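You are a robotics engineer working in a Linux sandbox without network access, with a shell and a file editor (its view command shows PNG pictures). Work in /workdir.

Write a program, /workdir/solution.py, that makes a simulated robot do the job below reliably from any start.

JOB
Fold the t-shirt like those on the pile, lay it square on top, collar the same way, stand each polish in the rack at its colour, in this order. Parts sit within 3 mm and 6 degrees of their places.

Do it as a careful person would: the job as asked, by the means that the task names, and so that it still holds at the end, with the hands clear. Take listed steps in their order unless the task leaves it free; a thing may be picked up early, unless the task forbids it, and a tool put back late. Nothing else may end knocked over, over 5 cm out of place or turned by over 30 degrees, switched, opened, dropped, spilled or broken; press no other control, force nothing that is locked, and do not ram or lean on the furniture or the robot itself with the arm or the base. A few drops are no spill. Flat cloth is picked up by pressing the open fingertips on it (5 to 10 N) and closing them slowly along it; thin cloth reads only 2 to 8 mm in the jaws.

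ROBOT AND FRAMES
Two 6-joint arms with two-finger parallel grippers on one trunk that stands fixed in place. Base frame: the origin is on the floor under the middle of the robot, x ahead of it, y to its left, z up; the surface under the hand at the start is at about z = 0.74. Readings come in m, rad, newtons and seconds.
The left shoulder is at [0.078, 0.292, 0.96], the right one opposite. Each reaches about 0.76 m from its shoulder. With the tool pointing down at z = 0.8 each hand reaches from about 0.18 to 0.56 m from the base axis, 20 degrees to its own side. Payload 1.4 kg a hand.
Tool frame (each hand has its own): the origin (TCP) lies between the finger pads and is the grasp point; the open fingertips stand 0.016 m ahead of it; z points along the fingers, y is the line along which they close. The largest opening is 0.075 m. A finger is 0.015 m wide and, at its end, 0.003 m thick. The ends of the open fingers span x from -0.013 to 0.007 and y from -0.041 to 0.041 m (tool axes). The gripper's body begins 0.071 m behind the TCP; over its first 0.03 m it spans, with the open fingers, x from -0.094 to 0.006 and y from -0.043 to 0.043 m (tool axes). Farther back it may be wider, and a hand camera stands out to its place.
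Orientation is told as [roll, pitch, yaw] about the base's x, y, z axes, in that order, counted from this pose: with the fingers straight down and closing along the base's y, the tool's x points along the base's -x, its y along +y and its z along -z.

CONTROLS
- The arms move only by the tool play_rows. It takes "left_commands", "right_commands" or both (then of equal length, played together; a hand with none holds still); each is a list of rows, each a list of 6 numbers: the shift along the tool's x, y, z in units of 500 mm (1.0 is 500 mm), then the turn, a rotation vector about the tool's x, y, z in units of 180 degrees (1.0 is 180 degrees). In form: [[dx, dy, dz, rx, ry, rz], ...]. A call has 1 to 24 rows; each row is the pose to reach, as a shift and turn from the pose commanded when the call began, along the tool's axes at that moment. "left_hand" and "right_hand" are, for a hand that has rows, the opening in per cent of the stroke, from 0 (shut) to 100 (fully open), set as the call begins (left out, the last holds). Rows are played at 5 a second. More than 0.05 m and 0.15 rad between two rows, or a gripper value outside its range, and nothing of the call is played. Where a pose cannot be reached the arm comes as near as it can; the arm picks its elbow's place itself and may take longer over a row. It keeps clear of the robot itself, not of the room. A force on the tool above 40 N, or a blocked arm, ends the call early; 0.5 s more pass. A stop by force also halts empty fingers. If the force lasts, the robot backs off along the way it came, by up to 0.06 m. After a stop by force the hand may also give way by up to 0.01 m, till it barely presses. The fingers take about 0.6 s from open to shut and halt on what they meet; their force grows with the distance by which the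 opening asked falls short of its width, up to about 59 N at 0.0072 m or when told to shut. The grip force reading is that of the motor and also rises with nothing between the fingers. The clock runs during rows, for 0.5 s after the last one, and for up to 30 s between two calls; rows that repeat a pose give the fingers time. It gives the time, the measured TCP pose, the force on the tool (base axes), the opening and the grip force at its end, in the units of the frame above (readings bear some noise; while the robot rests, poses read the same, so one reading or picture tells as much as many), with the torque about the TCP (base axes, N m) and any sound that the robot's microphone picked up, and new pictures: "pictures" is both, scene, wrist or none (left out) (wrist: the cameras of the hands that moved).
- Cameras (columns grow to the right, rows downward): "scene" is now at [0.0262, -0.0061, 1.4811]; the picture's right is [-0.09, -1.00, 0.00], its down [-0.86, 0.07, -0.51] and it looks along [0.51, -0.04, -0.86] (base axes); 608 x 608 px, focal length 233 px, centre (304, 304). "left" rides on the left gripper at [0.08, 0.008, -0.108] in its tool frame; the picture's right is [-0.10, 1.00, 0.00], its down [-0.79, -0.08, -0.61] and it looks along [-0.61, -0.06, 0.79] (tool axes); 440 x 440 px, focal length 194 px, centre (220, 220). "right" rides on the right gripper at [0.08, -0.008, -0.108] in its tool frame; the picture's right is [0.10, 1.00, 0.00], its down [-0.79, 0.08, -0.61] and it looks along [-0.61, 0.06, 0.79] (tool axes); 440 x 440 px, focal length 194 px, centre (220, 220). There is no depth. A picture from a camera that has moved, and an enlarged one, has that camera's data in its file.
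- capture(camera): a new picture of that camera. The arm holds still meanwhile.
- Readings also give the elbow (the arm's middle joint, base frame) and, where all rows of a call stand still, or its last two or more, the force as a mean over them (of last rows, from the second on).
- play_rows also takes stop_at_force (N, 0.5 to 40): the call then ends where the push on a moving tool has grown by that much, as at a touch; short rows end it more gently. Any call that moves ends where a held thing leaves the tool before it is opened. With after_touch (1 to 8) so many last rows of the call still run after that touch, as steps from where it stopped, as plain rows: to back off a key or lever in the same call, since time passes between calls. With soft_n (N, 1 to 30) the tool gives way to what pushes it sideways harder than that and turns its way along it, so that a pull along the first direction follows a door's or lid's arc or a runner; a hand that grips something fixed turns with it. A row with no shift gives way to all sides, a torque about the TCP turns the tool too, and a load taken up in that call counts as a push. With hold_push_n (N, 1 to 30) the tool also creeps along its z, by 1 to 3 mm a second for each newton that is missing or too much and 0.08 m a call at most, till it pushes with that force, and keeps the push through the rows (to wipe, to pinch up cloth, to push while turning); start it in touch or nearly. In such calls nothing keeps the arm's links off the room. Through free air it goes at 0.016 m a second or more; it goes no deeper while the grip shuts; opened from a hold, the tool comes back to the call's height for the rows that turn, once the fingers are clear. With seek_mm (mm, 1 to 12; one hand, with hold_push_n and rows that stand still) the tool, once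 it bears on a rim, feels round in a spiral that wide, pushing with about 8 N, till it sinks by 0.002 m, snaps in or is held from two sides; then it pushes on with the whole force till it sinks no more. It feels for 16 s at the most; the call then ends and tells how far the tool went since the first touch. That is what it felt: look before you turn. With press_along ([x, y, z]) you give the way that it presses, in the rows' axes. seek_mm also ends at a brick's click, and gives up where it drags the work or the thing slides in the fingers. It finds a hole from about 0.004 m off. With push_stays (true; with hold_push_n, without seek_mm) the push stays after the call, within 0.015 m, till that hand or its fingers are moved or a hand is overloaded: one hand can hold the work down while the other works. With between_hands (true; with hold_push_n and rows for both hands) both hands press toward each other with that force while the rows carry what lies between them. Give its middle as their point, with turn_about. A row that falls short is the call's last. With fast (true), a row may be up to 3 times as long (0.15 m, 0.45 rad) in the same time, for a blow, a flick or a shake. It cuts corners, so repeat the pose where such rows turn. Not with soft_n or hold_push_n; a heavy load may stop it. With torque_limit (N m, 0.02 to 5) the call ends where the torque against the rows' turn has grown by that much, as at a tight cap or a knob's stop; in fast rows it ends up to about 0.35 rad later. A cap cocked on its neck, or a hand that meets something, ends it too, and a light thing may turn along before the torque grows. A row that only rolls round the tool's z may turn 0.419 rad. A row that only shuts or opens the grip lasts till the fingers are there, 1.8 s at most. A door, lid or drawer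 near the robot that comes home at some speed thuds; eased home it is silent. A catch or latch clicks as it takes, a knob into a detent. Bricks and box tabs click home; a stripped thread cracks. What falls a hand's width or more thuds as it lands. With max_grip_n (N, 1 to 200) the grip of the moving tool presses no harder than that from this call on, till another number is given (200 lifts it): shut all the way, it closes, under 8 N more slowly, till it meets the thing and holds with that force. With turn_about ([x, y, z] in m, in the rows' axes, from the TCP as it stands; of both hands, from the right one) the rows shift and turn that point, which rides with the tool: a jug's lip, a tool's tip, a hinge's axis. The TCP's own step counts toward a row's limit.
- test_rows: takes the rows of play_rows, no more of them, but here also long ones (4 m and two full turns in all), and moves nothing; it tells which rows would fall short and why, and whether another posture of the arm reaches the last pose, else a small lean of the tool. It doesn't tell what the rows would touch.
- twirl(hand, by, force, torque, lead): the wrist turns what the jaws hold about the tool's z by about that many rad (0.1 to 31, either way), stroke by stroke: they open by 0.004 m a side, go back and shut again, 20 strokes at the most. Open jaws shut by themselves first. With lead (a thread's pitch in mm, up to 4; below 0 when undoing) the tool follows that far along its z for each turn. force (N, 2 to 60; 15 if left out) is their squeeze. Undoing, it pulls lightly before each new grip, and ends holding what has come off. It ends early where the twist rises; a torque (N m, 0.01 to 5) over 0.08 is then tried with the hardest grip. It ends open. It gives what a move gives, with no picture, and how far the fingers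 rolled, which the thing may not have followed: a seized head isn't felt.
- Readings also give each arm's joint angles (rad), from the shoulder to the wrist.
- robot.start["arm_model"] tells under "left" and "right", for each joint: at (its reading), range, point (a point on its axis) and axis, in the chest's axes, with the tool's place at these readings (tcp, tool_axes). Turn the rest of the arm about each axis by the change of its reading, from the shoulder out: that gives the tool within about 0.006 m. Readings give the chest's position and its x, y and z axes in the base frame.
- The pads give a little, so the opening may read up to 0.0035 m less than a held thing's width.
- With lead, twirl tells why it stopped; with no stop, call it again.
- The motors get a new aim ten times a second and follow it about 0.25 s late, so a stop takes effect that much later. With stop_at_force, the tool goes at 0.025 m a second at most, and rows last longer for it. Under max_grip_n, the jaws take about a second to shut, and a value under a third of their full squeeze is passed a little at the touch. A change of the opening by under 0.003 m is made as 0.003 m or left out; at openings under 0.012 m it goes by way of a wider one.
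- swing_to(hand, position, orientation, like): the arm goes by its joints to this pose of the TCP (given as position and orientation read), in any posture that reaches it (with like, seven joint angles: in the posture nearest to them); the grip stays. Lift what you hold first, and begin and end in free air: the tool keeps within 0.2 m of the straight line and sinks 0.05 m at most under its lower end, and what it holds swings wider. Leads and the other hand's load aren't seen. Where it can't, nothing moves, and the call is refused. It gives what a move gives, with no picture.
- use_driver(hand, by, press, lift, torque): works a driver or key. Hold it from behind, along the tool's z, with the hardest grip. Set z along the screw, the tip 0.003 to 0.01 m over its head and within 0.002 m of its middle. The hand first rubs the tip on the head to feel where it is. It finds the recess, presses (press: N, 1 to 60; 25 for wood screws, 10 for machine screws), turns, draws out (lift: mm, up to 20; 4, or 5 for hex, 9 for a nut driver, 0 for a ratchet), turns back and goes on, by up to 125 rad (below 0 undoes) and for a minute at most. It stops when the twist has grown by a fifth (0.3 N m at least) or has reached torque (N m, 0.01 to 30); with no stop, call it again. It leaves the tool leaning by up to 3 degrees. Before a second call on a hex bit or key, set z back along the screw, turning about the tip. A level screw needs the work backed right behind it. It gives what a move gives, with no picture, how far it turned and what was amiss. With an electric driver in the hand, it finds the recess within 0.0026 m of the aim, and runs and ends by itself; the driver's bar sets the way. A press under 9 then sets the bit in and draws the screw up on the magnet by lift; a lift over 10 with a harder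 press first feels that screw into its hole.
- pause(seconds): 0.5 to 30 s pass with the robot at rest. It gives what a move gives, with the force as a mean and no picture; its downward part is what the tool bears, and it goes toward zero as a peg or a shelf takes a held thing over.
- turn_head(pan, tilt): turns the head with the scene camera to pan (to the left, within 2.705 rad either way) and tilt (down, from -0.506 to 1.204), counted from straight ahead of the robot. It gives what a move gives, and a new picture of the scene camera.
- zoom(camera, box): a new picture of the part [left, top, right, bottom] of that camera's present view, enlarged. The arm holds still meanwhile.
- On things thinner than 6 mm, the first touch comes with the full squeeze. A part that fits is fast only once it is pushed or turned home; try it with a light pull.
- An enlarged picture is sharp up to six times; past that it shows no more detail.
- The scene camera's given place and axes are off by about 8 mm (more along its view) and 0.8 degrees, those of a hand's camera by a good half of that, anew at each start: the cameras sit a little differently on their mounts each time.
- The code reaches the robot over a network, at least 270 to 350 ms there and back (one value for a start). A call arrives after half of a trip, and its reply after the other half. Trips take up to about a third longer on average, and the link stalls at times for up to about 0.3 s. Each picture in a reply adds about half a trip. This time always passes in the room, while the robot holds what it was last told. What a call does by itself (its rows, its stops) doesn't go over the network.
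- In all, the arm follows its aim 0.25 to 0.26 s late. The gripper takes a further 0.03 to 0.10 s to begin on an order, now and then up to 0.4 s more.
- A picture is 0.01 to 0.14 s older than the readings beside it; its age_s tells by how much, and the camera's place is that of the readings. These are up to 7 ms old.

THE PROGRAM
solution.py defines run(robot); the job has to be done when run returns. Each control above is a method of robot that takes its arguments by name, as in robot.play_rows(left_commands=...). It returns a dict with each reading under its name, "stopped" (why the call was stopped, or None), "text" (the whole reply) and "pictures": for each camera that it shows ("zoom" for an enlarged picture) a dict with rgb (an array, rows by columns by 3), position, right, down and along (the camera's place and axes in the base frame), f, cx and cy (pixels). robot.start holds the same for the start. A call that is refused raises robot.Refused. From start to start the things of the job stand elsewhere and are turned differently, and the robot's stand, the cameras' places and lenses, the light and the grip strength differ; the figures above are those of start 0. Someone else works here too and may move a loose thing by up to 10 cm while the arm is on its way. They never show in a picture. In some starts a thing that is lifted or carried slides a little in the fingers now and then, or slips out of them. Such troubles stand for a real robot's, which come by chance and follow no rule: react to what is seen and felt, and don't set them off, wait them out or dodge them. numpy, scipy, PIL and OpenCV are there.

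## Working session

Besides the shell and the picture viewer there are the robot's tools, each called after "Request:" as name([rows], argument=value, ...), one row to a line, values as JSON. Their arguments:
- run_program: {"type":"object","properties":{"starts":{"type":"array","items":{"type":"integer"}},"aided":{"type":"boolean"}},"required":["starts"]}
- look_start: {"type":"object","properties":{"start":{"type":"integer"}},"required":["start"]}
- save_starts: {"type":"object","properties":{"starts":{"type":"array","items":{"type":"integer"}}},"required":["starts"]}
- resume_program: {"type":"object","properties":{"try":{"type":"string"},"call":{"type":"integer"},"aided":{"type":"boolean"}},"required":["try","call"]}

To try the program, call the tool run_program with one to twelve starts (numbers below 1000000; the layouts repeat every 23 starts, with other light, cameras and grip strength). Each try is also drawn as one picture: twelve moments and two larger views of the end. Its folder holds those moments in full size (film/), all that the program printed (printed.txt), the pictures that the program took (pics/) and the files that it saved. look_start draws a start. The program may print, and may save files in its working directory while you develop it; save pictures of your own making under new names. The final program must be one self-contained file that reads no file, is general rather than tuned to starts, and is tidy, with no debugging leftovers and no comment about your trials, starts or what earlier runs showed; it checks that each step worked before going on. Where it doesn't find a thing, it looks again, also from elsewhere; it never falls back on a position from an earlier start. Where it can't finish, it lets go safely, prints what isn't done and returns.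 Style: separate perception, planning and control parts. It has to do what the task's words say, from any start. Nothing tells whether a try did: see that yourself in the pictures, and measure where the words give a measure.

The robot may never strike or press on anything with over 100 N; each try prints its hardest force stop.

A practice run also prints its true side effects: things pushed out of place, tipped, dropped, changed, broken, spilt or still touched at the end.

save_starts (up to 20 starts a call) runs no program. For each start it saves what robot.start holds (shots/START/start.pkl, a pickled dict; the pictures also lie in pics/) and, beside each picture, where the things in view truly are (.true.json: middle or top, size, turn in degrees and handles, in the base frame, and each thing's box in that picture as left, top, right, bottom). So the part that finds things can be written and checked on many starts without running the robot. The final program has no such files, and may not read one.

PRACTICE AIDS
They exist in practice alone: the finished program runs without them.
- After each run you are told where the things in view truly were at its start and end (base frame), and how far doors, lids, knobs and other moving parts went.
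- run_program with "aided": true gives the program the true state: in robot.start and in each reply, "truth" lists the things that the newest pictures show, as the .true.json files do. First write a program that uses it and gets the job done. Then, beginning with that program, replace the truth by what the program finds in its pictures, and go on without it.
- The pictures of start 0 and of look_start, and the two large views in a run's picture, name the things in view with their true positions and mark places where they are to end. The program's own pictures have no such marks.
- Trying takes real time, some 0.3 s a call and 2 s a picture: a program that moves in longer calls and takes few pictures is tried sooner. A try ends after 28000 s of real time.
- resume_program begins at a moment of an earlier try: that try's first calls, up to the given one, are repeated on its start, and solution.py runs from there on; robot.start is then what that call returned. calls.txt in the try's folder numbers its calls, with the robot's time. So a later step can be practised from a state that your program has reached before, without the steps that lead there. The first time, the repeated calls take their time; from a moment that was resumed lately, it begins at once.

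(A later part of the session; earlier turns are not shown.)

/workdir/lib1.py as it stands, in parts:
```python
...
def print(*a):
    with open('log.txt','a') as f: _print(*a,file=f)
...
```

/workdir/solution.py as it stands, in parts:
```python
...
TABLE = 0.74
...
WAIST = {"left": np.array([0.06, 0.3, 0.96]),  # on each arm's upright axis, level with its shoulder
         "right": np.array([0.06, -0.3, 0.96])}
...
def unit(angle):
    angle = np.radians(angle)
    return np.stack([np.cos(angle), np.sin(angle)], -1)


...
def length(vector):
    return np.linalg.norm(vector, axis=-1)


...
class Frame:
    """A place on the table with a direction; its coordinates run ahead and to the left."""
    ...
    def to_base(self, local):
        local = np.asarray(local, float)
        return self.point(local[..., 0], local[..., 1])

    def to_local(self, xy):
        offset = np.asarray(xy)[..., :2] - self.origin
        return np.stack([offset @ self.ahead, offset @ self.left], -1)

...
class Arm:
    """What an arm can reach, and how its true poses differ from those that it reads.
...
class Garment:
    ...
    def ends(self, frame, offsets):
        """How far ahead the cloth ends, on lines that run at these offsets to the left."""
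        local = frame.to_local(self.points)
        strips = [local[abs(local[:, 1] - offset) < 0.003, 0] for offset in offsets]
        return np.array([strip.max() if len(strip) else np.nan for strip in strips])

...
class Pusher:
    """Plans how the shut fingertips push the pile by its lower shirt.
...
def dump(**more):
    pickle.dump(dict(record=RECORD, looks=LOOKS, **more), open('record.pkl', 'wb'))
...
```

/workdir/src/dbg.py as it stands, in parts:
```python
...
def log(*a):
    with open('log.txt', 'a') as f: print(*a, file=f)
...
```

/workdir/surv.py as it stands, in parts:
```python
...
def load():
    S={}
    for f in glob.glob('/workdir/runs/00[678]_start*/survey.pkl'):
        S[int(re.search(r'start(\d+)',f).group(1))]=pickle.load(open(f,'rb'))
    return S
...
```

Request:
run_program(starts=[0,1,2,5,6,7,9,11,13,14,15,21], aided=true)

```text
start 0: the program crashed; ended at 373 s after 162 calls; force stops 3, the hardest at 40 N; side effects: tee pile was pushed out of place; picture: runs/025_start0/film.png
truly, at the start (base frame, m): green t-shirt middle [0.524, -0.14, 0.742], its own corners (two of the hem, then the upper outer ends) [[0.264, 0.042, 0.742], [0.264, -0.322, 0.743], [0.651, -0.415, 0.743], [0.651, 0.134, 0.743]], the middle of its top edge [0.748, -0.14, 0.742], 100% lying open; party rack middle [0.665, 0.279, 0.75], turned -38.0 degrees; party polish middle [0.597, 0.154, 0.766], turned -81.0 degrees; party polish middle [0.514, 0.343, 0.766], turned 145.0 degrees; party polish middle [0.514, 0.15, 0.766], turned -52.0 degrees; party polish middle [0.415, 0.123, 0.766], turned -143.0 degrees; party polish middle [0.452, 0.228, 0.766], turned 179.0 degrees
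truly, at the end (base frame, m): green t-shirt middle [0.499, -0.08, 0.748], its own corners (two of the hem, then the upper outer ends) [[0.367, 0.073, 0.742], [0.683, -0.06, 0.742], [0.681, -0.138, 0.741], [0.305, -0.002, 0.741]], the middle of its top edge [0.544, 0.038, 0.742], 51% lying open; party rack middle [0.665, 0.279, 0.75], turned -38.0 degrees; party polish middle [0.597, 0.154, 0.766], turned -81.0 degrees; party polish middle [0.514, 0.343, 0.766], turned 145.0 degrees; party polish middle [0.514, 0.15, 0.766], turned -52.0 degrees; party polish middle [0.415, 0.123, 0.766], turned -143.0 degrees; party polish middle [0.452, 0.228, 0.766], turned 179.0 degrees; folded green t-shirt middle [0.442, -0.559, 0.771], turned -88.0 degrees; folded green t-shirt middle [0.458, -0.498, 0.75], turned -127.0 degrees
Traceback (most recent call last):
  File "solution.py", line 1154, in run
    dump()
    ~~~~^^
  File "solution.py", line 1134, in dump
    pickle.dump(dict(record=RECORD, looks=LOOKS, **more), open('record.pkl', 'wb'))
    ~~~~~~~~~~~^^^^^^^^^^^^^^^^^^^^^^^^^^^^^^^^^^^^^^^^^^^^^^^^^^^^^^^^^^^^^^^^^^^^
_pickle.PicklingError: Can't pickle <class '<run_path>.Push'>: import of module '<run_path>' failed

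start 1: the program crashed; ended at 346 s after 146 calls; force stops 1, the hardest at 40 N; side effects: tee pile was pushed out of place; picture: runs/025_start1/film.png
truly, at the start (base frame, m): green t-shirt middle [0.474, -0.14, 0.742], its own corners (two of the hem, then the upper outer ends) [[0.214, 0.042, 0.742], [0.214, -0.322, 0.743], [0.601, -0.415, 0.743], [0.601, 0.134, 0.743]], the middle of its top edge [0.698, -0.14, 0.742], 100% lying open; party rack middle [0.635, 0.263, 0.75], turned -119.0 degrees; party polish middle [0.43, 0.134, 0.766], turned -119.0 degrees; party polish middle [0.46, 0.405, 0.766], turned -133.0 degrees; party polish middle [0.395, 0.313, 0.766], turned 53.0 degrees; party polish middle [0.4, 0.182, 0.766], turned -104.0 degrees; party polish middle [0.423, 0.23, 0.766], turned 84.0 degrees
truly, at the end (base frame, m): green t-shirt middle [0.498, -0.082, 0.747], its own corners (two of the hem, then the upper outer ends) [[0.364, 0.07, 0.742], [0.682, -0.057, 0.742], [0.685, -0.138, 0.741], [0.324, -0.005, 0.741]], the middle of its top edge [0.543, 0.035, 0.746], 52% lying open; party rack middle [0.635, 0.263, 0.75], turned -119.0 degrees; party polish middle [0.43, 0.134, 0.766], turned -119.0 degrees; party polish middle [0.46, 0.405, 0.766], turned -133.0 degrees; party polish middle [0.395, 0.313, 0.766], turned 53.0 degrees; party polish middle [0.4, 0.182, 0.766], turned -104.0 degrees; party polish middle [0.423, 0.23, 0.766], turned 84.0 degrees; folded green t-shirt middle [0.426, -0.548, 0.771], turned -107.0 degrees; folded green t-shirt middle [0.423, -0.513, 0.75], turned -137.0 degrees
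Traceback (most recent call last):
  File "solution.py", line 1154, in run
    dump()
    ~~~~^^
  File "solution.py", line 1134, in dump
    pickle.dump(dict(record=RECORD, looks=LOOKS, **more), open('record.pkl', 'wb'))
    ~~~~~~~~~~~^^^^^^^^^^^^^^^^^^^^^^^^^^^^^^^^^^^^^^^^^^^^^^^^^^^^^^^^^^^^^^^^^^^^
_pickle.PicklingError: Can't pickle <class '<run_path>.Push'>: import of module '<run_path>' failed

start 2: the program crashed; ended at 301 s after 131 calls; force stops 0; side effects: none; picture: runs/025_start2/film.png
truly, at the start (base frame, m): green t-shirt middle [0.524, -0.14, 0.742], its own corners (two of the hem, then the upper outer ends) [[0.264, 0.042, 0.742], [0.264, -0.322, 0.743], [0.651, -0.414, 0.743], [0.651, 0.134, 0.743]], the middle of its top edge [0.748, -0.14, 0.742], 100% lying open; party rack middle [0.618, 0.291, 0.75], turned 122.0 degrees; party polish middle [0.403, 0.13, 0.766], turned -125.0 degrees; party polish middle [0.461, 0.252, 0.766], turned -101.0 degrees; party polish middle [0.411, 0.31, 0.766], turned 132.0 degrees; party polish middle [0.454, 0.127, 0.766], turned 166.0 degrees; party polish middle [0.298, 0.149, 0.766], turned 95.0 degrees
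truly, at the end (base frame, m): green t-shirt middle [0.496, -0.074, 0.748], its own corners (two of the hem, then the upper outer ends) [[0.347, 0.065, 0.742], [0.657, -0.061, 0.741], [0.671, -0.131, 0.741], [0.304, 0.007, 0.741]], the middle of its top edge [0.549, 0.049, 0.742], 53% lying open; party rack middle [0.618, 0.291, 0.75], turned 122.0 degrees; party polish middle [0.403, 0.13, 0.766], turned -125.0 degrees; party polish middle [0.461, 0.252, 0.766], turned -101.0 degrees; party polish middle [0.411, 0.31, 0.766], turned 132.0 degrees; party polish middle [0.454, 0.127, 0.766], turned 166.0 degrees; party polish middle [0.298, 0.149, 0.766], turned 95.0 degrees; folded green t-shirt middle [0.41, -0.574, 0.771], turned -92.0 degrees; folded green t-shirt middle [0.417, -0.575, 0.75], turned -100.0 degrees
Traceback (most recent call last):
  File "solution.py", line 1154, in run
    dump()
    ~~~~^^
  File "solution.py", line 1134, in dump
    pickle.dump(dict(record=RECORD, looks=LOOKS, **more), open('record.pkl', 'wb'))
    ~~~~~~~~~~~^^^^^^^^^^^^^^^^^^^^^^^^^^^^^^^^^^^^^^^^^^^^^^^^^^^^^^^^^^^^^^^^^^^^
_pickle.PicklingError: Can't pickle <class '<run_path>.Push'>: import of module '<run_path>' failed

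start 5: the program crashed; ended at 359 s after 156 calls; force stops 1, the hardest at 40 N; side effects: none; picture: runs/025_start5/film.png
truly, at the start (base frame, m): green t-shirt middle [0.474, -0.14, 0.742], its own corners (two of the hem, then the upper outer ends) [[0.214, 0.042, 0.742], [0.214, -0.322, 0.743], [0.601, -0.415, 0.743], [0.601, 0.134, 0.743]], the middle of its top edge [0.698, -0.14, 0.742], 100% lying open; party rack middle [0.706, 0.308, 0.75], turned 113.0 degrees; party polish middle [0.354, 0.146, 0.766], turned -64.0 degrees; party polish middle [0.568, 0.283, 0.766], turned 169.0 degrees; party polish middle [0.23, 0.141, 0.766], turned 128.0 degrees; party polish middle [0.492, 0.351, 0.766], turned 132.0 degrees; party polish middle [0.48, 0.203, 0.766], turned 23.0 degrees
truly, at the end (base frame, m): green t-shirt middle [0.506, -0.077, 0.749], its own corners (two of the hem, then the upper outer ends) [[0.373, 0.018, 0.742], [0.677, -0.073, 0.743], [0.685, -0.13, 0.741], [0.278, 0.039, 0.75]], the middle of its top edge [0.547, 0.04, 0.742], 51% lying open; party rack middle [0.706, 0.308, 0.75], turned 113.0 degrees; party polish middle [0.354, 0.146, 0.766], turned -64.0 degrees; party polish middle [0.568, 0.283, 0.766], turned 169.0 degrees; party polish middle [0.23, 0.141, 0.766], turned 128.0 degrees; party polish middle [0.492, 0.351, 0.766], turned 132.0 degrees; party polish middle [0.48, 0.203, 0.766], turned 23.0 degrees; folded green t-shirt middle [0.445, -0.585, 0.771], turned -112.0 degrees; folded green t-shirt middle [0.456, -0.556, 0.75], turned -107.0 degrees
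Traceback (most recent call last):
  File "solution.py", line 1154, in run
    dump()
    ~~~~^^
  File "solution.py", line 1134, in dump
    pickle.dump(dict(record=RECORD, looks=LOOKS, **more), open('record.pkl', 'wb'))
    ~~~~~~~~~~~^^^^^^^^^^^^^^^^^^^^^^^^^^^^^^^^^^^^^^^^^^^^^^^^^^^^^^^^^^^^^^^^^^^^
_pickle.PicklingError: Can't pickle <class '<run_path>.Push'>: import of module '<run_path>' failed

start 6: the program crashed; ended at 344 s after 155 calls; force stops 1, the hardest at 40 N; side effects: tee pile was pushed out of place; picture: runs/025_start6/film.png
truly, at the start (base frame, m): green t-shirt middle [0.474, -0.14, 0.742], its own corners (two of the hem, then the upper outer ends) [[0.214, 0.042, 0.742], [0.214, -0.322, 0.743], [0.601, -0.415, 0.743], [0.601, 0.134, 0.743]], the middle of its top edge [0.698, -0.14, 0.742], 100% lying open; party rack middle [0.658, 0.25, 0.75], turned -2.0 degrees; party polish middle [0.483, 0.172, 0.766], turned 52.0 degrees; party polish middle [0.375, 0.39, 0.766], turned -83.0 degrees; party polish middle [0.322, 0.253, 0.766], turned 37.0 degrees; party polish middle [0.446, 0.102, 0.766], turned 98.0 degrees; party polish middle [0.302, 0.154, 0.766], turned -87.0 degrees
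truly, at the end (base frame, m): green t-shirt middle [0.504, -0.07, 0.747], its own corners (two of the hem, then the upper outer ends) [[0.399, 0.091, 0.742], [0.692, -0.03, 0.742], [0.673, -0.124, 0.741], [0.342, -0.004, 0.741]], the middle of its top edge [0.546, 0.043, 0.748], 51% lying open; party rack middle [0.658, 0.25, 0.75], turned -2.0 degrees; party polish middle [0.483, 0.172, 0.766], turned 52.0 degrees; party polish middle [0.375, 0.39, 0.766], turned -83.0 degrees; party polish middle [0.322, 0.253, 0.766], turned 37.0 degrees; party polish middle [0.413, 0.068, 0.752], turned 166.0 degrees; party polish middle [0.302, 0.154, 0.766], turned -87.0 degrees; folded green t-shirt middle [0.396, -0.563, 0.771], turned -109.0 degrees; folded green t-shirt middle [0.388, -0.535, 0.75], turned -148.0 degrees
Traceback (most recent call last):
  File "solution.py", line 1154, in run
    dump()
    ~~~~^^
  File "solution.py", line 1134, in dump
    pickle.dump(dict(record=RECORD, looks=LOOKS, **more), open('record.pkl', 'wb'))
    ~~~~~~~~~~~^^^^^^^^^^^^^^^^^^^^^^^^^^^^^^^^^^^^^^^^^^^^^^^^^^^^^^^^^^^^^^^^^^^^
_pickle.PicklingError: Can't pickle <class '<run_path>.Push'>: import of module '<run_path>' failed

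start 7: the program crashed; ended at 288 s after 130 calls; force stops 0; side effects: none; picture: runs/025_start7/film.png
truly, at the start (base frame, m): green t-shirt middle [0.474, -0.14, 0.742], its own corners (two of the hem, then the upper outer ends) [[0.214, 0.042, 0.742], [0.214, -0.322, 0.743], [0.601, -0.415, 0.743], [0.601, 0.134, 0.743]], the middle of its top edge [0.698, -0.14, 0.742], 100% lying open; party rack middle [0.586, 0.323, 0.75], turned -94.0 degrees; party polish middle [0.423, 0.164, 0.766], turned -18.0 degrees; party polish middle [0.482, 0.243, 0.766], turned -123.0 degrees; party polish middle [0.269, 0.148, 0.766], turned 21.0 degrees; party polish middle [0.353, 0.166, 0.766], turned -58.0 degrees; party polish middle [0.32, 0.108, 0.766], turned -174.0 degrees
truly, at the end (base frame, m): green t-shirt middle [0.499, -0.068, 0.747], its own corners (two of the hem, then the upper outer ends) [[0.354, 0.099, 0.742], [0.695, -0.01, 0.742], [0.672, -0.117, 0.741], [0.316, 0.008, 0.741]], the middle of its top edge [0.545, 0.043, 0.747], 53% lying open; party rack middle [0.586, 0.323, 0.75], turned -94.0 degrees; party polish middle [0.423, 0.164, 0.766], turned -18.0 degrees; party polish middle [0.482, 0.243, 0.766], turned -123.0 degrees; party polish middle [0.269, 0.148, 0.766], turned 21.0 degrees; party polish middle [0.353, 0.166, 0.766], turned -58.0 degrees; party polish middle [0.32, 0.108, 0.766], turned -174.0 degrees; folded green t-shirt middle [0.399, -0.569, 0.771], turned -65.0 degrees; folded green t-shirt middle [0.416, -0.553, 0.75], turned -58.0 degrees
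Traceback (most recent call last):
  File "solution.py", line 1154, in run
    dump()
    ~~~~^^
  File "solution.py", line 1134, in dump
    pickle.dump(dict(record=RECORD, looks=LOOKS, **more), open('record.pkl', 'wb'))
    ~~~~~~~~~~~^^^^^^^^^^^^^^^^^^^^^^^^^^^^^^^^^^^^^^^^^^^^^^^^^^^^^^^^^^^^^^^^^^^^
_pickle.PicklingError: Can't pickle <class '<run_path>.Push'>: import of module '<run_path>' failed

start 9: the program crashed; ended at 373 s after 156 calls; force stops 1, the hardest at 40 N; side effects: tee pile was pushed out of place; picture: runs/025_start9/film.png
truly, at the start (base frame, m): green t-shirt middle [0.524, -0.14, 0.742], its own corners (two of the hem, then the upper outer ends) [[0.264, 0.042, 0.742], [0.264, -0.322, 0.743], [0.651, -0.415, 0.743], [0.651, 0.134, 0.743]], the middle of its top edge [0.748, -0.14, 0.742], 100% lying open; party rack middle [0.65, 0.244, 0.75], turned -108.0 degrees; party polish middle [0.386, 0.123, 0.766], turned -107.0 degrees; party polish middle [0.456, 0.318, 0.766], turned 63.0 degrees; party polish middle [0.354, 0.316, 0.766], turned -3.0 degrees; party polish middle [0.526, 0.242, 0.766], turned 148.0 degrees; party polish middle [0.423, 0.267, 0.766], turned 16.0 degrees
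truly, at the end (base frame, m): green t-shirt middle [0.5, -0.074, 0.747], its own corners (two of the hem, then the upper outer ends) [[0.36, 0.077, 0.742], [0.691, -0.027, 0.742], [0.683, -0.122, 0.741], [0.312, -0.003, 0.741]], the middle of its top edge [0.541, 0.042, 0.748], 53% lying open; party rack middle [0.65, 0.244, 0.75], turned -108.0 degrees; party polish middle [0.386, 0.123, 0.766], turned -107.0 degrees; party polish middle [0.456, 0.318, 0.766], turned 63.0 degrees; party polish middle [0.354, 0.316, 0.766], turned -3.0 degrees; party polish middle [0.526, 0.242, 0.766], turned 148.0 degrees; party polish middle [0.423, 0.267, 0.766], turned 16.0 degrees; folded green t-shirt middle [0.546, -0.409, 0.765], turned -164.0 degrees; folded green t-shirt middle [0.515, -0.569, 0.75], turned -110.0 degrees
Traceback (most recent call last):
  File "solution.py", line 1154, in run
    dump()
    ~~~~^^
  File "solution.py", line 1134, in dump
    pickle.dump(dict(record=RECORD, looks=LOOKS, **more), open('record.pkl', 'wb'))
    ~~~~~~~~~~~^^^^^^^^^^^^^^^^^^^^^^^^^^^^^^^^^^^^^^^^^^^^^^^^^^^^^^^^^^^^^^^^^^^^
_pickle.PicklingError: Can't pickle <class '<run_path>.Push'>: import of module '<run_path>' failed

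start 11: the program crashed; ended at 303 s after 134 calls; force stops 0; side effects: none; picture: runs/025_start11/film.png
truly, at the start (base frame, m): green t-shirt middle [0.474, -0.14, 0.742], its own corners (two of the hem, then the upper outer ends) [[0.214, 0.042, 0.742], [0.214, -0.322, 0.743], [0.601, -0.415, 0.743], [0.601, 0.134, 0.743]], the middle of its top edge [0.698, -0.14, 0.742], 100% lying open; party rack middle [0.578, 0.295, 0.75], turned -33.0 degrees; party polish middle [0.42, 0.113, 0.766], turned -82.0 degrees; party polish middle [0.444, 0.299, 0.766], turned -147.0 degrees; party polish middle [0.265, 0.218, 0.766], turned 102.0 degrees; party polish middle [0.353, 0.131, 0.766], turned -52.0 degrees; party polish middle [0.225, 0.142, 0.766], turned -95.0 degrees
truly, at the end (base frame, m): green t-shirt middle [0.503, -0.065, 0.748], its own corners (two of the hem, then the upper outer ends) [[0.36, 0.091, 0.743], [0.674, -0.041, 0.741], [0.678, -0.115, 0.741], [0.314, 0.024, 0.741]], the middle of its top edge [0.544, 0.054, 0.748], 52% lying open; party rack middle [0.578, 0.295, 0.75], turned -33.0 degrees; party polish middle [0.42, 0.113, 0.766], turned -82.0 degrees; party polish middle [0.444, 0.299, 0.766], turned -147.0 degrees; party polish middle [0.265, 0.218, 0.766], turned 102.0 degrees; party polish middle [0.353, 0.131, 0.766], turned -52.0 degrees; party polish middle [0.225, 0.142, 0.766], turned -95.0 degrees; folded green t-shirt middle [0.478, -0.568, 0.771], turned -61.0 degrees; folded green t-shirt middle [0.478, -0.562, 0.75], turned -58.0 degrees
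Traceback (most recent call last):
  File "solution.py", line 1154, in run
    dump()
    ~~~~^^
  File "solution.py", line 1134, in dump
    pickle.dump(dict(record=RECORD, looks=LOOKS, **more), open('record.pkl', 'wb'))
    ~~~~~~~~~~~^^^^^^^^^^^^^^^^^^^^^^^^^^^^^^^^^^^^^^^^^^^^^^^^^^^^^^^^^^^^^^^^^^^^
_pickle.PicklingError: Can't pickle <class '<run_path>.Push'>: import of module '<run_path>' failed

start 13: the program crashed; ended at 333 s after 149 calls; force stops 0; side effects: none; picture: runs/025_start13/film.png
truly, at the start (base frame, m): green t-shirt middle [0.524, -0.09, 0.742], its own corners (two of the hem, then the upper outer ends) [[0.264, 0.092, 0.742], [0.264, -0.272, 0.743], [0.651, -0.365, 0.743], [0.651, 0.184, 0.743]], the middle of its top edge [0.748, -0.09, 0.742], 100% lying open; party rack middle [0.623, 0.299, 0.75], turned -89.0 degrees; party polish middle [0.451, 0.164, 0.766], turned -11.0 degrees; party polish middle [0.374, 0.321, 0.766], turned -5.0 degrees; party polish middle [0.273, 0.249, 0.766], turned -89.0 degrees; party polish middle [0.504, 0.214, 0.766], turned -139.0 degrees; party polish middle [0.379, 0.194, 0.766], turned -70.0 degrees
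truly, at the end (base frame, m): green t-shirt middle [0.5, -0.077, 0.747], its own corners (two of the hem, then the upper outer ends) [[0.37, 0.081, 0.742], [0.688, -0.047, 0.742], [0.673, -0.138, 0.741], [0.315, 0.005, 0.741]], the middle of its top edge [0.552, 0.041, 0.742], 54% lying open; party rack middle [0.623, 0.299, 0.75], turned -89.0 degrees; party polish middle [0.451, 0.164, 0.766], turned -11.0 degrees; party polish middle [0.374, 0.321, 0.766], turned -5.0 degrees; party polish middle [0.273, 0.249, 0.766], turned -89.0 degrees; party polish middle [0.504, 0.214, 0.766], turned -139.0 degrees; party polish middle [0.379, 0.194, 0.766], turned -70.0 degrees; folded green t-shirt middle [0.427, -0.484, 0.771], turned -86.0 degrees; folded green t-shirt middle [0.423, -0.461, 0.75], turned -105.0 degrees
Traceback (most recent call last):
  File "solution.py", line 1154, in run
    dump()
    ~~~~^^
  File "solution.py", line 1134, in dump
    pickle.dump(dict(record=RECORD, looks=LOOKS, **more), open('record.pkl', 'wb'))
    ~~~~~~~~~~~^^^^^^^^^^^^^^^^^^^^^^^^^^^^^^^^^^^^^^^^^^^^^^^^^^^^^^^^^^^^^^^^^^^^
_pickle.PicklingError: Can't pickle <class '<run_path>.Push'>: import of module '<run_path>' failed

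start 14: the program crashed; ended at 351 s after 164 calls; force stops 0; side effects: tee pile was pushed out of place; tee pile was pushed out of place; picture: runs/025_start14/film.png
truly, at the start (base frame, m): green t-shirt middle [0.524, -0.14, 0.742], its own corners (two of the hem, then the upper outer ends) [[0.264, 0.042, 0.742], [0.264, -0.322, 0.743], [0.651, -0.414, 0.743], [0.651, 0.134, 0.743]], the middle of its top edge [0.748, -0.14, 0.742], 100% lying open; party rack middle [0.691, 0.243, 0.75], turned 53.0 degrees; party polish middle [0.53, 0.161, 0.766], turned -1.0 degrees; party polish middle [0.564, 0.279, 0.766], turned 105.0 degrees; party polish middle [0.502, 0.3, 0.766], turned 22.0 degrees; party polish middle [0.465, 0.142, 0.766], turned -83.0 degrees; party polish middle [0.509, 0.206, 0.766], turned -61.0 degrees
truly, at the end (base frame, m): green t-shirt middle [0.498, -0.066, 0.747], its own corners (two of the hem, then the upper outer ends) [[0.348, 0.062, 0.742], [0.676, -0.024, 0.741], [0.673, -0.11, 0.741], [0.316, 0.021, 0.741]], the middle of its top edge [0.545, 0.053, 0.744], 51% lying open; party rack middle [0.691, 0.243, 0.75], turned 53.0 degrees; party polish middle [0.53, 0.161, 0.766], turned -1.0 degrees; party polish middle [0.564, 0.279, 0.766], turned 105.0 degrees; party polish middle [0.502, 0.3, 0.766], turned 22.0 degrees; party polish middle [0.465, 0.142, 0.766], turned -83.0 degrees; party polish middle [0.509, 0.206, 0.766], turned -61.0 degrees; folded green t-shirt middle [0.456, -0.441, 0.75], turned -138.0 degrees; folded green t-shirt middle [0.65, -0.448, 0.765], turned -47.0 degrees
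Traceback (most recent call last):
  File "solution.py", line 1154, in run
    dump()
    ~~~~^^
  File "solution.py", line 1134, in dump
    pickle.dump(dict(record=RECORD, looks=LOOKS, **more), open('record.pkl', 'wb'))
    ~~~~~~~~~~~^^^^^^^^^^^^^^^^^^^^^^^^^^^^^^^^^^^^^^^^^^^^^^^^^^^^^^^^^^^^^^^^^^^^
_pickle.PicklingError: Can't pickle <class '<run_path>.Push'>: import of module '<run_path>' failed

start 15: the program crashed; ended at 338 s after 151 calls; force stops 0; side effects: none; picture: runs/025_start15/film.png
truly, at the start (base frame, m): green t-shirt middle [0.474, -0.14, 0.742], its own corners (two of the hem, then the upper outer ends) [[0.214, 0.042, 0.742], [0.214, -0.322, 0.743], [0.601, -0.415, 0.743], [0.601, 0.134, 0.743]], the middle of its top edge [0.698, -0.14, 0.742], 100% lying open; party rack middle [0.579, 0.227, 0.75], turned -97.0 degrees; party polish middle [0.422, 0.255, 0.766], turned 177.0 degrees; party polish middle [0.442, 0.306, 0.766], turned -138.0 degrees; party polish middle [0.339, 0.347, 0.766], turned -35.0 degrees; party polish middle [0.438, 0.191, 0.766], turned 56.0 degrees; party polish middle [0.345, 0.108, 0.766], turned -134.0 degrees
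truly, at the end (base frame, m): green t-shirt middle [0.497, -0.077, 0.749], its own corners (two of the hem, then the upper outer ends) [[0.362, 0.081, 0.744], [0.679, -0.07, 0.742], [0.686, -0.139, 0.741], [0.325, -0.005, 0.741]], the middle of its top edge [0.541, 0.034, 0.748], 49% lying open; party rack middle [0.579, 0.227, 0.75], turned -97.0 degrees; party polish middle [0.422, 0.255, 0.766], turned 177.0 degrees; party polish middle [0.442, 0.306, 0.766], turned -138.0 degrees; party polish middle [0.339, 0.347, 0.766], turned -35.0 degrees; party polish middle [0.438, 0.191, 0.766], turned 56.0 degrees; party polish middle [0.345, 0.108, 0.766], turned -134.0 degrees; folded green t-shirt middle [0.393, -0.547, 0.771], turned -105.0 degrees; folded green t-shirt middle [0.387, -0.542, 0.75], turned -106.0 degrees
Traceback (most recent call last):
  File "solution.py", line 1154, in run
    dump()
    ~~~~^^
  File "solution.py", line 1134, in dump
    pickle.dump(dict(record=RECORD, looks=LOOKS, **more), open('record.pkl', 'wb'))
    ~~~~~~~~~~~^^^^^^^^^^^^^^^^^^^^^^^^^^^^^^^^^^^^^^^^^^^^^^^^^^^^^^^^^^^^^^^^^^^^
_pickle.PicklingError: Can't pickle <class '<run_path>.Push'>: import of module '<run_path>' failed

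start 21: the program crashed; ended at 331 s after 149 calls; force stops 2, the hardest at 40 N; side effects: tee pile was pushed out of place; picture: runs/025_start21/film.png
truly, at the start (base frame, m): green t-shirt middle [0.474, -0.14, 0.742], its own corners (two of the hem, then the upper outer ends) [[0.214, 0.042, 0.742], [0.214, -0.322, 0.743], [0.601, -0.414, 0.743], [0.601, 0.134, 0.743]], the middle of its top edge [0.698, -0.14, 0.742], 100% lying open; party rack middle [0.672, 0.248, 0.75], turned -43.0 degrees; party polish middle [0.379, 0.144, 0.766], turned -12.0 degrees; party polish middle [0.506, 0.242, 0.766], turned -39.0 degrees; party polish middle [0.481, 0.439, 0.766], turned -82.0 degrees; party polish middle [0.308, 0.111, 0.766], turned -116.0 degrees; party polish middle [0.492, 0.308, 0.766], turned 20.0 degrees; folded green t-shirt middle [0.352, -0.504, 0.771], turned -91.0 degrees; folded green t-shirt middle [0.349, -0.502, 0.75], turned -94.0 degrees
truly, at the end (base frame, m): green t-shirt middle [0.505, -0.067, 0.749], its own corners (two of the hem, then the upper outer ends) [[0.377, 0.073, 0.749], [0.678, -0.069, 0.741], [0.681, -0.107, 0.741], [0.336, -0.007, 0.741]], the middle of its top edge [0.54, 0.056, 0.744], 51% lying open; party rack middle [0.672, 0.248, 0.75], turned -43.0 degrees; party polish middle [0.379, 0.144, 0.766], turned -12.0 degrees; party polish middle [0.506, 0.242, 0.766], turned -39.0 degrees; party polish middle [0.481, 0.439, 0.766], turned -82.0 degrees; party polish middle [0.308, 0.111, 0.766], turned -116.0 degrees; party polish middle [0.492, 0.308, 0.766], turned 20.0 degrees; folded green t-shirt middle [0.376, -0.493, 0.771], turned -84.0 degrees; folded green t-shirt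 middle [0.379, -0.455, 0.75], turned -56.0 degrees
Traceback (most recent call last):
  File "solution.py", line 1154, in run
    dump()
    ~~~~^^
  File "solution.py", line 1134, in dump
    pickle.dump(dict(record=RECORD, looks=LOOKS, **more), open('record.pkl', 'wb'))
    ~~~~~~~~~~~^^^^^^^^^^^^^^^^^^^^^^^^^^^^^^^^^^^^^^^^^^^^^^^^^^^^^^^^^^^^^^^^^^^^
_pickle.PicklingError: Can't pickle <class '<run_path>.Push'>: import of module '<run_path>' failed
```

```bash
cd /workdir && cat > pl.py <<'EOF'
import re, sys, numpy as np
def parse(run, s):
    out=[]; cur=None; tr=[]; last=None; est=None
    for l in open(f'runs/{run}_start{s}/log.txt'):
        n=lambda t: list(map(float,re.findall(r'-?\d+\.?\d*(?:e-?\d+)?',t)))
        if l.startswith('   truth'): tr.append(n(l))
        elif l.startswith('PLAN'):
            v=n(l); cur=dict(cost=min(v[:3]),side=v[4]%360,slant=v[5],off=v[6],st=v[7:11],there=v[11:14],before=last,est0=est,short=[],notes=[]); out.append(cur); tr=[]
        elif l.startswith('SHORT') and cur: cur['short'].append(n(l))
        elif 'TEXT' in l and cur and ('stopped' in l or 'reach' in l): cur['notes'].append('F' if 'stopped' in l else 'R')
        elif l.startswith(('PILE','SEARCH')):
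            t=sorted(tr,key=lambda t:t[2]); tr=[]
            if t: last=[(a[0],a[1],a[3]) for a in t]
            v=n(l); est=v[:3]+v[-1:] if 'None' not in l else None
            if cur and l.startswith('PILE'): cur['after']=last; cur['est']=est
    return out
if __name__=='__main__':
  for s in sys.argv[2:]:
    print('==',s)
    for c in parse(sys.argv[1],s):
        if 'after' not in c: continue
        b,a,t,e0=np.array(c['before']),np.array(c['after']),np.array(c['there']),np.array(c['est0'][:3])
        w=lambda x:(x+180)%360-180
        f=lambda d:f"{1000*d[0]:4.0f},{1000*d[1]:4.0f},{w(d[2]):4.0f}"
        sh=c['short']
        print(f"s{c['side']:<3.0f} f{c['slant']:3.0f} u{1000*c['off']:4.0f} {[int(x) for x in c['st'][:3]]} plan {f(t-e0)} low {f(a[0]-b[0])} top-low {f(a[-1]-a[0])} est-top {f(np.array(c['est'][:3])-a[-1]) if c['est'] else None} lag {np.round(sh[-1][3:]).astype(int) if sh else ''}{np.round(sh[-1][:3]).astype(int) if sh else ''}",*c['notes'])
EOF
python3 pl.py 025 1 2 6 7 11 15 | sed 's/, \+/,/g'
```

```text
== 1
s90  f-28 u -89 [180,-6,-36] plan  -23,221,92 low    3,8,8 top-low    0,25,30 est-top   -1,2,0 lag [ 8 -5 -2][ 0  1 -1]Traceback (most recent call last):
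  File "/workdir/pl.py", line 26, in <module>
    print(f"s{c['side']:<3.0f} f{c['slant']:3.0f} u{1000*c['off']:4.0f} {[int(x) for x in c['st'][:3]]} plan {f(t-e0)} low {f(a[0]-b[0])} top-low {f(a[-1]-a[0])} est-top {f(np.array(c['est'][:3])-a[-1]) if c['est'] else None} lag {np.round(sh[-1][3:]).astype(int) if sh else ''}{np.round(sh[-1][:3]).astype(int) if sh else ''}",*c['notes'])
                                                                                                                ~^~~
ValueError: operands could not be broadcast together with shapes (2,) (3,) 
```

```bash
cd /workdir && sed -i 's/there=v\[11:14\]/there=v[-3:]/; s/st=v\[7:11\]/st=v[7:10]/' pl.py && sed -i "s/n=lambda t: list(map(float,re.findall(r'-?\\\\d+\\\\.?\\\\d\*(?:e-?\\\\d+)?',t)))/n=lambda t: list(map(float,re.findall(r'-?\\\\d+\\\\.?\\\\d*(?:e-?\\\\d+)?',t.replace('np.float64','').replace('inf','99'))))/" pl.py; grep -m2 PLAN runs/025_start1/log.txt; python3 pl.py 025 1 2 6 7 11 15 | sed 's/, \+/,/g'
```

```text
PLAN 0.553 0.65 0.761 9 90.0 -28 -0.089 [180.     -6.    -36.      0.004] [ 0.4029 -0.3464 80.2346]
PLAN inf 0.612 0.725 9 -180.0 -22 -0.058 [180.      5.     28.     -0.002] [ 0.3321 -0.559  50.9766]
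== 1
s90  f-28 u -89 [180,-6,-36] plan  -23,221,92 low    3,8,8 top-low    0,25,30 est-top   -1,2,0 lag [ 8 -5 -2][ 0  1 -1]
s180 f-22 u -58 [180,5,28] plan  -93,-25,28 low   -7,1,6 top-low  -33,-10,61 est-top   -3,4,0 lag [15  4  4][2 0 0]
s0   f 13 u -64 [180,12,-28] plan   22,218,22 low   10,171,22 top-low  -32,23,68 est-top   -4,4,0 lag [-7  1 -8][-5  5 -5]
s0   f  0 u  63 [180,12,0] plan    1,16,-3 low    5,8,-1 top-low  -33,22,68 est-top   -3,5,0 lag [  6 -11  -2][ 0 -1 -1]
s180 f 26 u  57 [180,12,36] plan  -73,-240,-83 low    3,-32,-17 top-low  -49,0,46 est-top   -1,4,0 lag [0 0 0][ -4   9 -14] F
s180 f  6 u  57 [180,20,28] plan  -33,-39,-10 low  -43,-40,-10 top-low  -43,14,46 est-top   -1,3,0 lag [-17  13 -20][ -4   6 -13]
s270 f 16 u  87 [180,20,0] plan   75,-132,-51 low   12,-31,-24 top-low  -42,-3,30 est-top    1,2,0 lag [ -8   6 -20][ -2   2 -13]
s0   f -5 u -54 [180,20,0] plan   50,-1,9 low    7,3,2 top-low   -8,3,42 est-top    0,2,0 lag [-6  3 -5][-1 -1  0]
s270 f 12 u  71 [180,20,0] plan   20,-92,-25 low    2,-31,-18 top-low  -10,-25,23 est-top    0,-1,-0 lag [-10   5 -16][-5  1 -6]
s0   f-34 u -36 [-90,39,0] plan   23,-30,10 low    8,-1,0 top-low    3,-35,30 est-top    0,0,0 lag [-3 10 -5][ 0  1 -1]
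== 2
s90  f-34 u -78 [180,-13,-36] plan  -16,211,82 low    8,23,12 top-low   -7,20,48 est-top   -2,1,0 lag [ 8 -6 -1][ 1 -1  1]
s180 f-12 u -56 [180,12,0] plan  -27,-29,9 low   -2,-3,2 top-low  -16,-1,58 est-top   -3,1,0 lag [11  4  1][2 1 0]
s0   f 15 u -61 [180,12,-28] plan    4,193,16 low   -5,167,19 top-low  -16,18,59 est-top   -4,1,0 lag [ 2 -8  2][ 2 -1 -1]
s0   f 30 u  57 [180,20,0] plan  -18,104,-34 low    2,8,-5 top-low  -11,45,39 est-top   -3,1,1 lag [ 6 -8 -1][-6  4 -2] R R
s180 f 22 u  54 [180,12,20] plan  -38,-98,-29 low  -35,-31,-18 top-low  -22,18,21 est-top   -3,1,0 lag [ 2  2 -3][ 1  0 -1]
s270 f  7 u  38 [180,20,0] plan   59,-182,-28 low    4,-126,-42 top-low   -8,-3,10 est-top    0,1,1 lag [ -8   4 -16][-6  2 -4]
s90  f-12 u -47 [180,20,-10] plan   34,52,12 low   27,40,26 top-low   -8,3,9 est-top   -1,2,1 lag [ 1 -9  0][ 2 -2  0]
s270 f 11 u -17 [180,20,0] plan   12,-82,-1 low    1,-68,11 top-low   -8,-5,10 est-top   -1,1,0 lag [4 2 0][ 1  0 -2]
s270 f 17 u  71 [180,20,0] plan   11,-29,-9 low    3,-24,-9 top-low   -7,1,8 est-top   -1,0,1 lag [ -6   0 -15][-4  2 -6]
== 6
s90  f-33 u -97 [180,0,-44] plan    2,217,98 low    4,3,8 top-low    3,31,26 est-top    1,-1,0 lag [ 6 -5 -3][ 0  1 -2]
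s90  f-22 u -80 [180,0,-44] plan  -41,137,48 low    0,30,13 top-low  -37,52,81 est-top   -1,-1,1 lag [ 7 -7 -1][0 0 0]
s0   f-10 u  23 [180,12,0] plan   40,127,-1 low   42,100,-7 top-low  -29,59,82 est-top   -2,2,0 lag [0 0 0][ -2   3 -11] F
s0   f  3 u -57 [180,12,0] plan    3,15,2 low    6,46,6 top-low  -35,49,82 est-top   -2,3,1 lag [ -2   3 -11][-1  2 -4]
s180 f -7 u  23 [180,12,0] plan   -5,-20,-1 low    0,-1,0 top-low  -37,37,81 est-top   -2,1,0 lag [ 9  8 -1][-1  1 -2]
s180 f 34 u  60 [180,5,28] plan  -93,-231,-94 low   -7,-36,-16 top-low  -36,38,69 est-top    0,3,0 lag [13  1  2][1 0 1] R
s180 f 12 u  61 [180,20,28] plan  -59,-79,-24 low  -56,-63,-33 top-low  -23,43,65 est-top    1,-1,0 lag [-1 -2 -7][-3  1 -4]
s270 f 17 u  57 [180,20,0] plan   37,-126,-33 low    0,-22,-12 top-low  -19,-10,24 est-top    3,-2,0 lag [-2  3 -6][-2  2 -3]
s270 f-11 u -72 [180,20,0] plan  -21,-22,8 low    1,-13,3 top-low  -21,-14,25 est-top    2,-2,1 lag [16 -3 -1][ 2  0 -1]
s0   f-22 u -57 [-90,24,0] plan   34,-36,14 low    5,-3,3 top-low    9,-27,40 est-top    2,-2,0 lag [-3  6 -3][0 0 0]
s270 f  8 u  28 [180,20,0] plan   -2,-17,-2 low   -6,-17,-3 top-low    8,-28,39 est-top    1,-3,1 lag [ 1  5 -4][-2  2 -3]
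== 7
s180 f-19 u -57 [180,5,20] plan  -87,-26,25 low  -54,-40,31 top-low    8,-3,3 est-top   -2,3,0 lag [16  2  4][ 1  1 -2]
s0   f 10 u -61 [180,12,-20] plan   51,251,28 low    7,232,49 top-low   11,0,3 est-top   -4,3,1 lag [  3 -12  -2][ 1 -2  0]
s180 f 18 u  57 [180,12,0] plan   23,-51,-15 low    6,-32,-12 top-low    7,-4,0 est-top   -3,2,1 lag [-7  4 -6][-1  0 -2]
s0   f-20 u  70 [180,12,0] plan   24,55,-4 low   25,46,-6 top-low    2,-6,0 est-top   -4,4,1 lag [ 2 -8  0][-2  0  0]
s180 f 18 u  54 [180,20,10] plan  -26,-156,-41 low  -23,-44,-25 top-low  -14,-24,-13 est-top   -1,4,1 lag [ 2  4 -6][3 0 3]
s270 f-13 u  73 [180,20,-28] plan   57,-143,-21 low   80,-132,-50 top-low  -32,-6,-12 est-top    1,1,0 lag [-2  3 -4][ 0  0 -1]
s90  f -5 u -33 [180,12,-36] plan    6,53,6 low    0,51,8 top-low  -31,-10,-12 est-top    2,2,1 lag [-2 -8  1][ 1 -1  2]
s270 f-20 u -60 [90,39,-10] plan   -9,-74,20 low    8,-31,17 top-low  -23,-19,-7 est-top    0,2,0 lag [ 1  3 -2][-2  1 -1]
s180 f 31 u -58 [180,5,28] plan  -24,-34,-1 low  -38,-44,0 top-low  -22,-18,-7 est-top   -0,1,-0 lag [9 7 3][-1  0 -4]
s0   f  8 u   7 [180,20,0] plan   15,9,-1 low    1,0,0 top-low  -17,-16,-7 est-top    1,3,0 lag [-5 -7  0][0 0 1]
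== 11
s180 f-23 u -57 [180,12,44] plan  -96,-41,30 low  -48,-50,36 top-low    8,1,2 est-top   -3,1,0 lag [11  5  6][ 1  1 -1]
s0   f 22 u -70 [180,5,-44] plan  -28,272,16 low  -52,265,31 top-low    7,3,2 est-top   -5,3,0 lag [ 2 -8  1][ 2 -3 -1]
s180 f 16 u  56 [180,12,0] plan   13,-40,-11 low    4,-23,-8 top-low    4,-2,-2 est-top   -5,2,-0 lag [-1  4 -2][ 0  2 -1]
s0   f-14 u  57 [180,12,0] plan   12,33,-3 low   13,31,-10 top-low   -2,-4,-2 est-top   -3,4,1 lag [ 3 -7 -2][ 0 -2 -1]
s180 f 28 u   6 [180,20,0] plan    7,-114,-21 low  -29,-73,-27 top-low    4,-6,-2 est-top   -2,1,0 lag [ -1   1 -17][ 0 -1 -8]
s270 f  4 u  62 [180,20,-10] plan   75,-86,-23 low   51,-69,-37 top-low   -5,-14,-2 est-top   -1,-0,0 lag [-12   5 -20][ -4   3 -10]
s0   f -4 u -56 [180,20,0] plan   29,5,5 low   19,6,7 top-low   -1,-10,-2 est-top   -1,2,1 lag [-5  2 -5][-2  0 -2]
s270 f  5 u -57 [90,39,0] plan   47,-80,12 low   45,-62,25 top-low    4,-6,-2 est-top   -2,-0,-0 lag [-8  5 -9][-3  2 -2]
s180 f 17 u  34 [180,12,36] plan  -23,-33,-8 low  -22,-23,-13 top-low    1,-6,-3 est-top   -1,0,1 lag [ 6  5 -4][2 1 2]
s0   f-25 u  30 [180,20,0] plan   23,2,2 low   20,8,0 top-low    0,-6,-3 est-top   -0,1,1 lag [ -7   8 -13][-2  3 -5]
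== 15
s90  f-32 u -83 [180,0,-36] plan    1,221,89 low    3,14,10 top-low   -2,25,25 est-top    1,5,0 lag [ 7 -6 -2][ 2  0 -1]
s180 f-22 u -58 [180,5,20] plan  -94,-18,28 low   -7,1,6 top-low  -33,-8,54 est-top   -1,5,0 lag [17  4  2][ 0  0 -1]
s0   f 11 u -76 [180,12,-10] plan   35,181,28 low   -1,129,29 top-low  -35,20,67 est-top   -4,4,0 lag [-2 -5 -1][1 1 0]
s180 f 16 u  57 [180,12,0] plan   12,-41,-11 low    2,-23,-11 top-low  -31,15,64 est-top   -4,3,0 lag [-3  4 -3][ 0  0 -1]
s0   f-24 u  56 [180,12,0] plan   34,54,-0 low   37,41,0 top-low  -30,15,62 est-top   -3,5,1 lag [-1 -5 -2][ 0 -2 -1]
s0   f 32 u  58 [180,20,10] plan   -9,108,-36 low    0,6,-5 top-low  -21,42,35 est-top    0,4,0 lag [ 5 -8 -2][-1  0  0] R
s180 f 12 u  59 [180,12,28] plan  -56,-66,-20 low  -60,-46,-16 top-low  -16,46,27 est-top    0,2,1 lag [ 4  4 -1][ 0  0 -1]
s270 f  9 u  57 [180,20,0] plan   45,-167,-37 low    1,-60,-36 top-low   -3,-12,4 est-top    3,-0,0 lag [-11   5 -20][-4  1 -9]
s90  f-15 u -60 [180,20,0] plan   34,36,12 low   12,17,11 top-low    6,-5,9 est-top    2,2,1 lag [ -7   2 -20][ -2   4 -10]
s270 f 22 u -70 [180,20,0] plan    8,-73,5 low  -10,-63,21 top-low    6,7,9 est-top    1,3,1 lag [-2  4 -2][-2  0  1]
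s270 f 18 u  68 [180,20,0] plan   12,-44,-13 low    2,-17,-9 top-low    6,-5,1 est-top    1,1,1 lag [ -9   4 -19][-4  1 -8]
```

```bash
cd /workdir && cp solution.py sol025.py && grep -A12 -m1 "^PLAN" runs/025_start7/log.txt | cut -c1-140; cat > pc.py <<'EOF'
import re, glob, numpy as np, cv2, json
from sol025 import *
n=lambda t: list(map(float,re.findall(r'-?\d+\.?\d*(?:e-?\d+)?',t.replace('inf','99'))))
P=[Pusher(Arm('right'),l,0.2) for l in (0,1)]
def stance(st):
    for p in P:
        for nm,s in zip(p.names,p.stances):
            if list(nm[:3])==st: return s
import pl, pickle
D=[]
for d in sorted(glob.glob('runs/025_start*')):
    s=d.split('start')[1]; C=pl.parse('025',s); k=-1; ends=[]
    for l in open(d+'/log.txt'):
        if l.startswith('PLAN'): ends.append([])
        if ' shove:' in l: ends[-1].append(n(l.split(' p ')[1])[:3])
    for c,e in zip(C,ends):
        if 'after' not in c or not e or len(c['after'])<2: continue
        axes,off=stance(c['st']); nrm=c['there'][2]+c['side']
        c['tips']=e; c['stance']=(axes,off); c['s']=s
        c['touch']=np.array(e[-1][:2])-Frame((0,0),nrm).to_base(off[:2]); c['zerr']=e[-1][2]-TABLE-off[2]
        D.append(c)
pickle.dump(D,open('p025.pkl','wb'))
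im=np.full((800,800,3),255,np.uint8); px=lambda q:(int(400-q[1]*2400),int(400-q[0]*2400))
cv2.rectangle(im,px((0.122,0.1075)),px((-0.122,-0.1075)),(0,0,0),1)
for c in D:
    a=c['after'][0]; b=c['before'][0]; q=Frame(a,a[2]).to_local(c['touch'])
    if length(np.array(a[:2])-b[:2])<0.004: continue
    col={0:(255,0,0),90:(0,160,0),180:(0,0,255),270:(200,0,200)}[int(c['side'])]
    cv2.circle(im,px(q),4,col,-1 if c['zerr']<0.004 else 1)
    cv2.line(im,px(q),px(q+0.008*unit(c['side']+c['there'][2]-a[2])),col,1)
cv2.imwrite('m0.png',im)
# top view
d='runs/025_start7/pics/'; fs=sorted(glob.glob(d+'*_right.json'))[6]; j=json.load(open(fs)); j['rgb']=cv2.imread(fs[:-4]+'png')[...,::-1]; print(fs,list(j))
cv2.imwrite('m.png',np.hstack([im,cv2.resize(j['rgb'][...,::-1],(800,800),interpolation=cv2.INTER_CUBIC)]))
r=np.array([(length(c['touch']-WAIST['right'][:2]),c['zerr'],c['st'][1],c['st'][0]) for c in D])
for lo in np.arange(0.15,0.65,0.05):
    m=(r[:,0]>lo)&(r[:,0]<lo+0.05); print(round(lo,2),np.sort(1000*r[m,1]).round().astype(int))
EOF
python3 pc.py
```

```text
PLAN inf 0.624 0.738 9 -180.0 -19 -0.057 [180.      5.     20.     -0.002] [ 0.3205 -0.5864 48.2799]
 104.1 push:1036 r9 p [ 0.54  -0.447  0.765] err [ 4 -2  2] rot [ 0 -1  0] F [ 9 -1  0] gap 0.0 0 
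 105.5 push:1038 r3 p [ 0.504 -0.459  0.745] err [ 0  0 -3] rot [0 0 0] F [ 8  0 -2] gap 0.0 0 
 107.2 shove:906 r4 p [ 0.426 -0.449  0.746] err [7 2 1] rot [ 0 -1  0] F [ 5  1 -2] gap 0.0 0 
SHORT [9.1 0.7 1.9] [0. 0. 0.]
 108.6 shove:906 r3 p [ 0.359 -0.454  0.745] err [ 2  2 -2] rot [0 0 0] F [ 5  2 -3] gap 0.0 0 
SHORT [6.3 0.6 2.7] [7.3 0.5 1.5]
 109.8 shove:906 r1 p [ 0.361 -0.455  0.748] err [-1  1 -2] rot [0 0 0] F [ 4  0 -4] gap 0.0 0 
SHORT [4.3 1.3 0.2] [12.4  1.   3.7]
 110.8 shove:906 r1 p [ 0.365 -0.454  0.749] err [-1  1  0] rot [0 0 0] F [-1  0  1] gap 0.0 0 
SHORT [ 0.9  0.7 -1.6] [15.8  2.   3.8]
 112.9 push:1041 r6 p [ 0.389 -0.429  0.866] err [ 0 -1 -2] rot [0 0 0] F [ 2  0 -3] gap 0.0 0 
 114.8 find_pile:1026 r5 p [ 0.325 -0.579  0.936] err [-1 -3  3] rot [0 0 0] F [0 0 0] gap 0.0 0 
runs/025_start7/pics/056_right.json ['position', 'right', 'down', 'along', 'f', 'cx', 'cy', 'age_s', 'rgb']
0.15 []
0.2 [0 0 1 2]
0.25 [0 0 1 2 3]
0.3 [-1 -1  0  0  0  0  0  0  0  0  0  1  1  1  1  1  1  2  3 13]
0.35 [-1 -1  0  0  0  0  1  1  1  1  1  1  1  1  1  1  1  2  2  2  4  8 11 13 13 13]
0.4 [-1 -1  0  0  0  0  0  0  1  1  1  1  2  2  2  3  3  3  4  4  5  5  8  9 13 20]
0.45 [-4 -2 -2 -1 -1 -1 -1  0  0  0  0  0  0  1  1  1  1  1  1  1  2  2  2  3  4  4  5  6  6  8  8  9 10 11 15]
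0.5 [-4  0  0 11 13 15 16]
0.55 [-3 -2  0  0  2  5  6]
0.6 [11]
```

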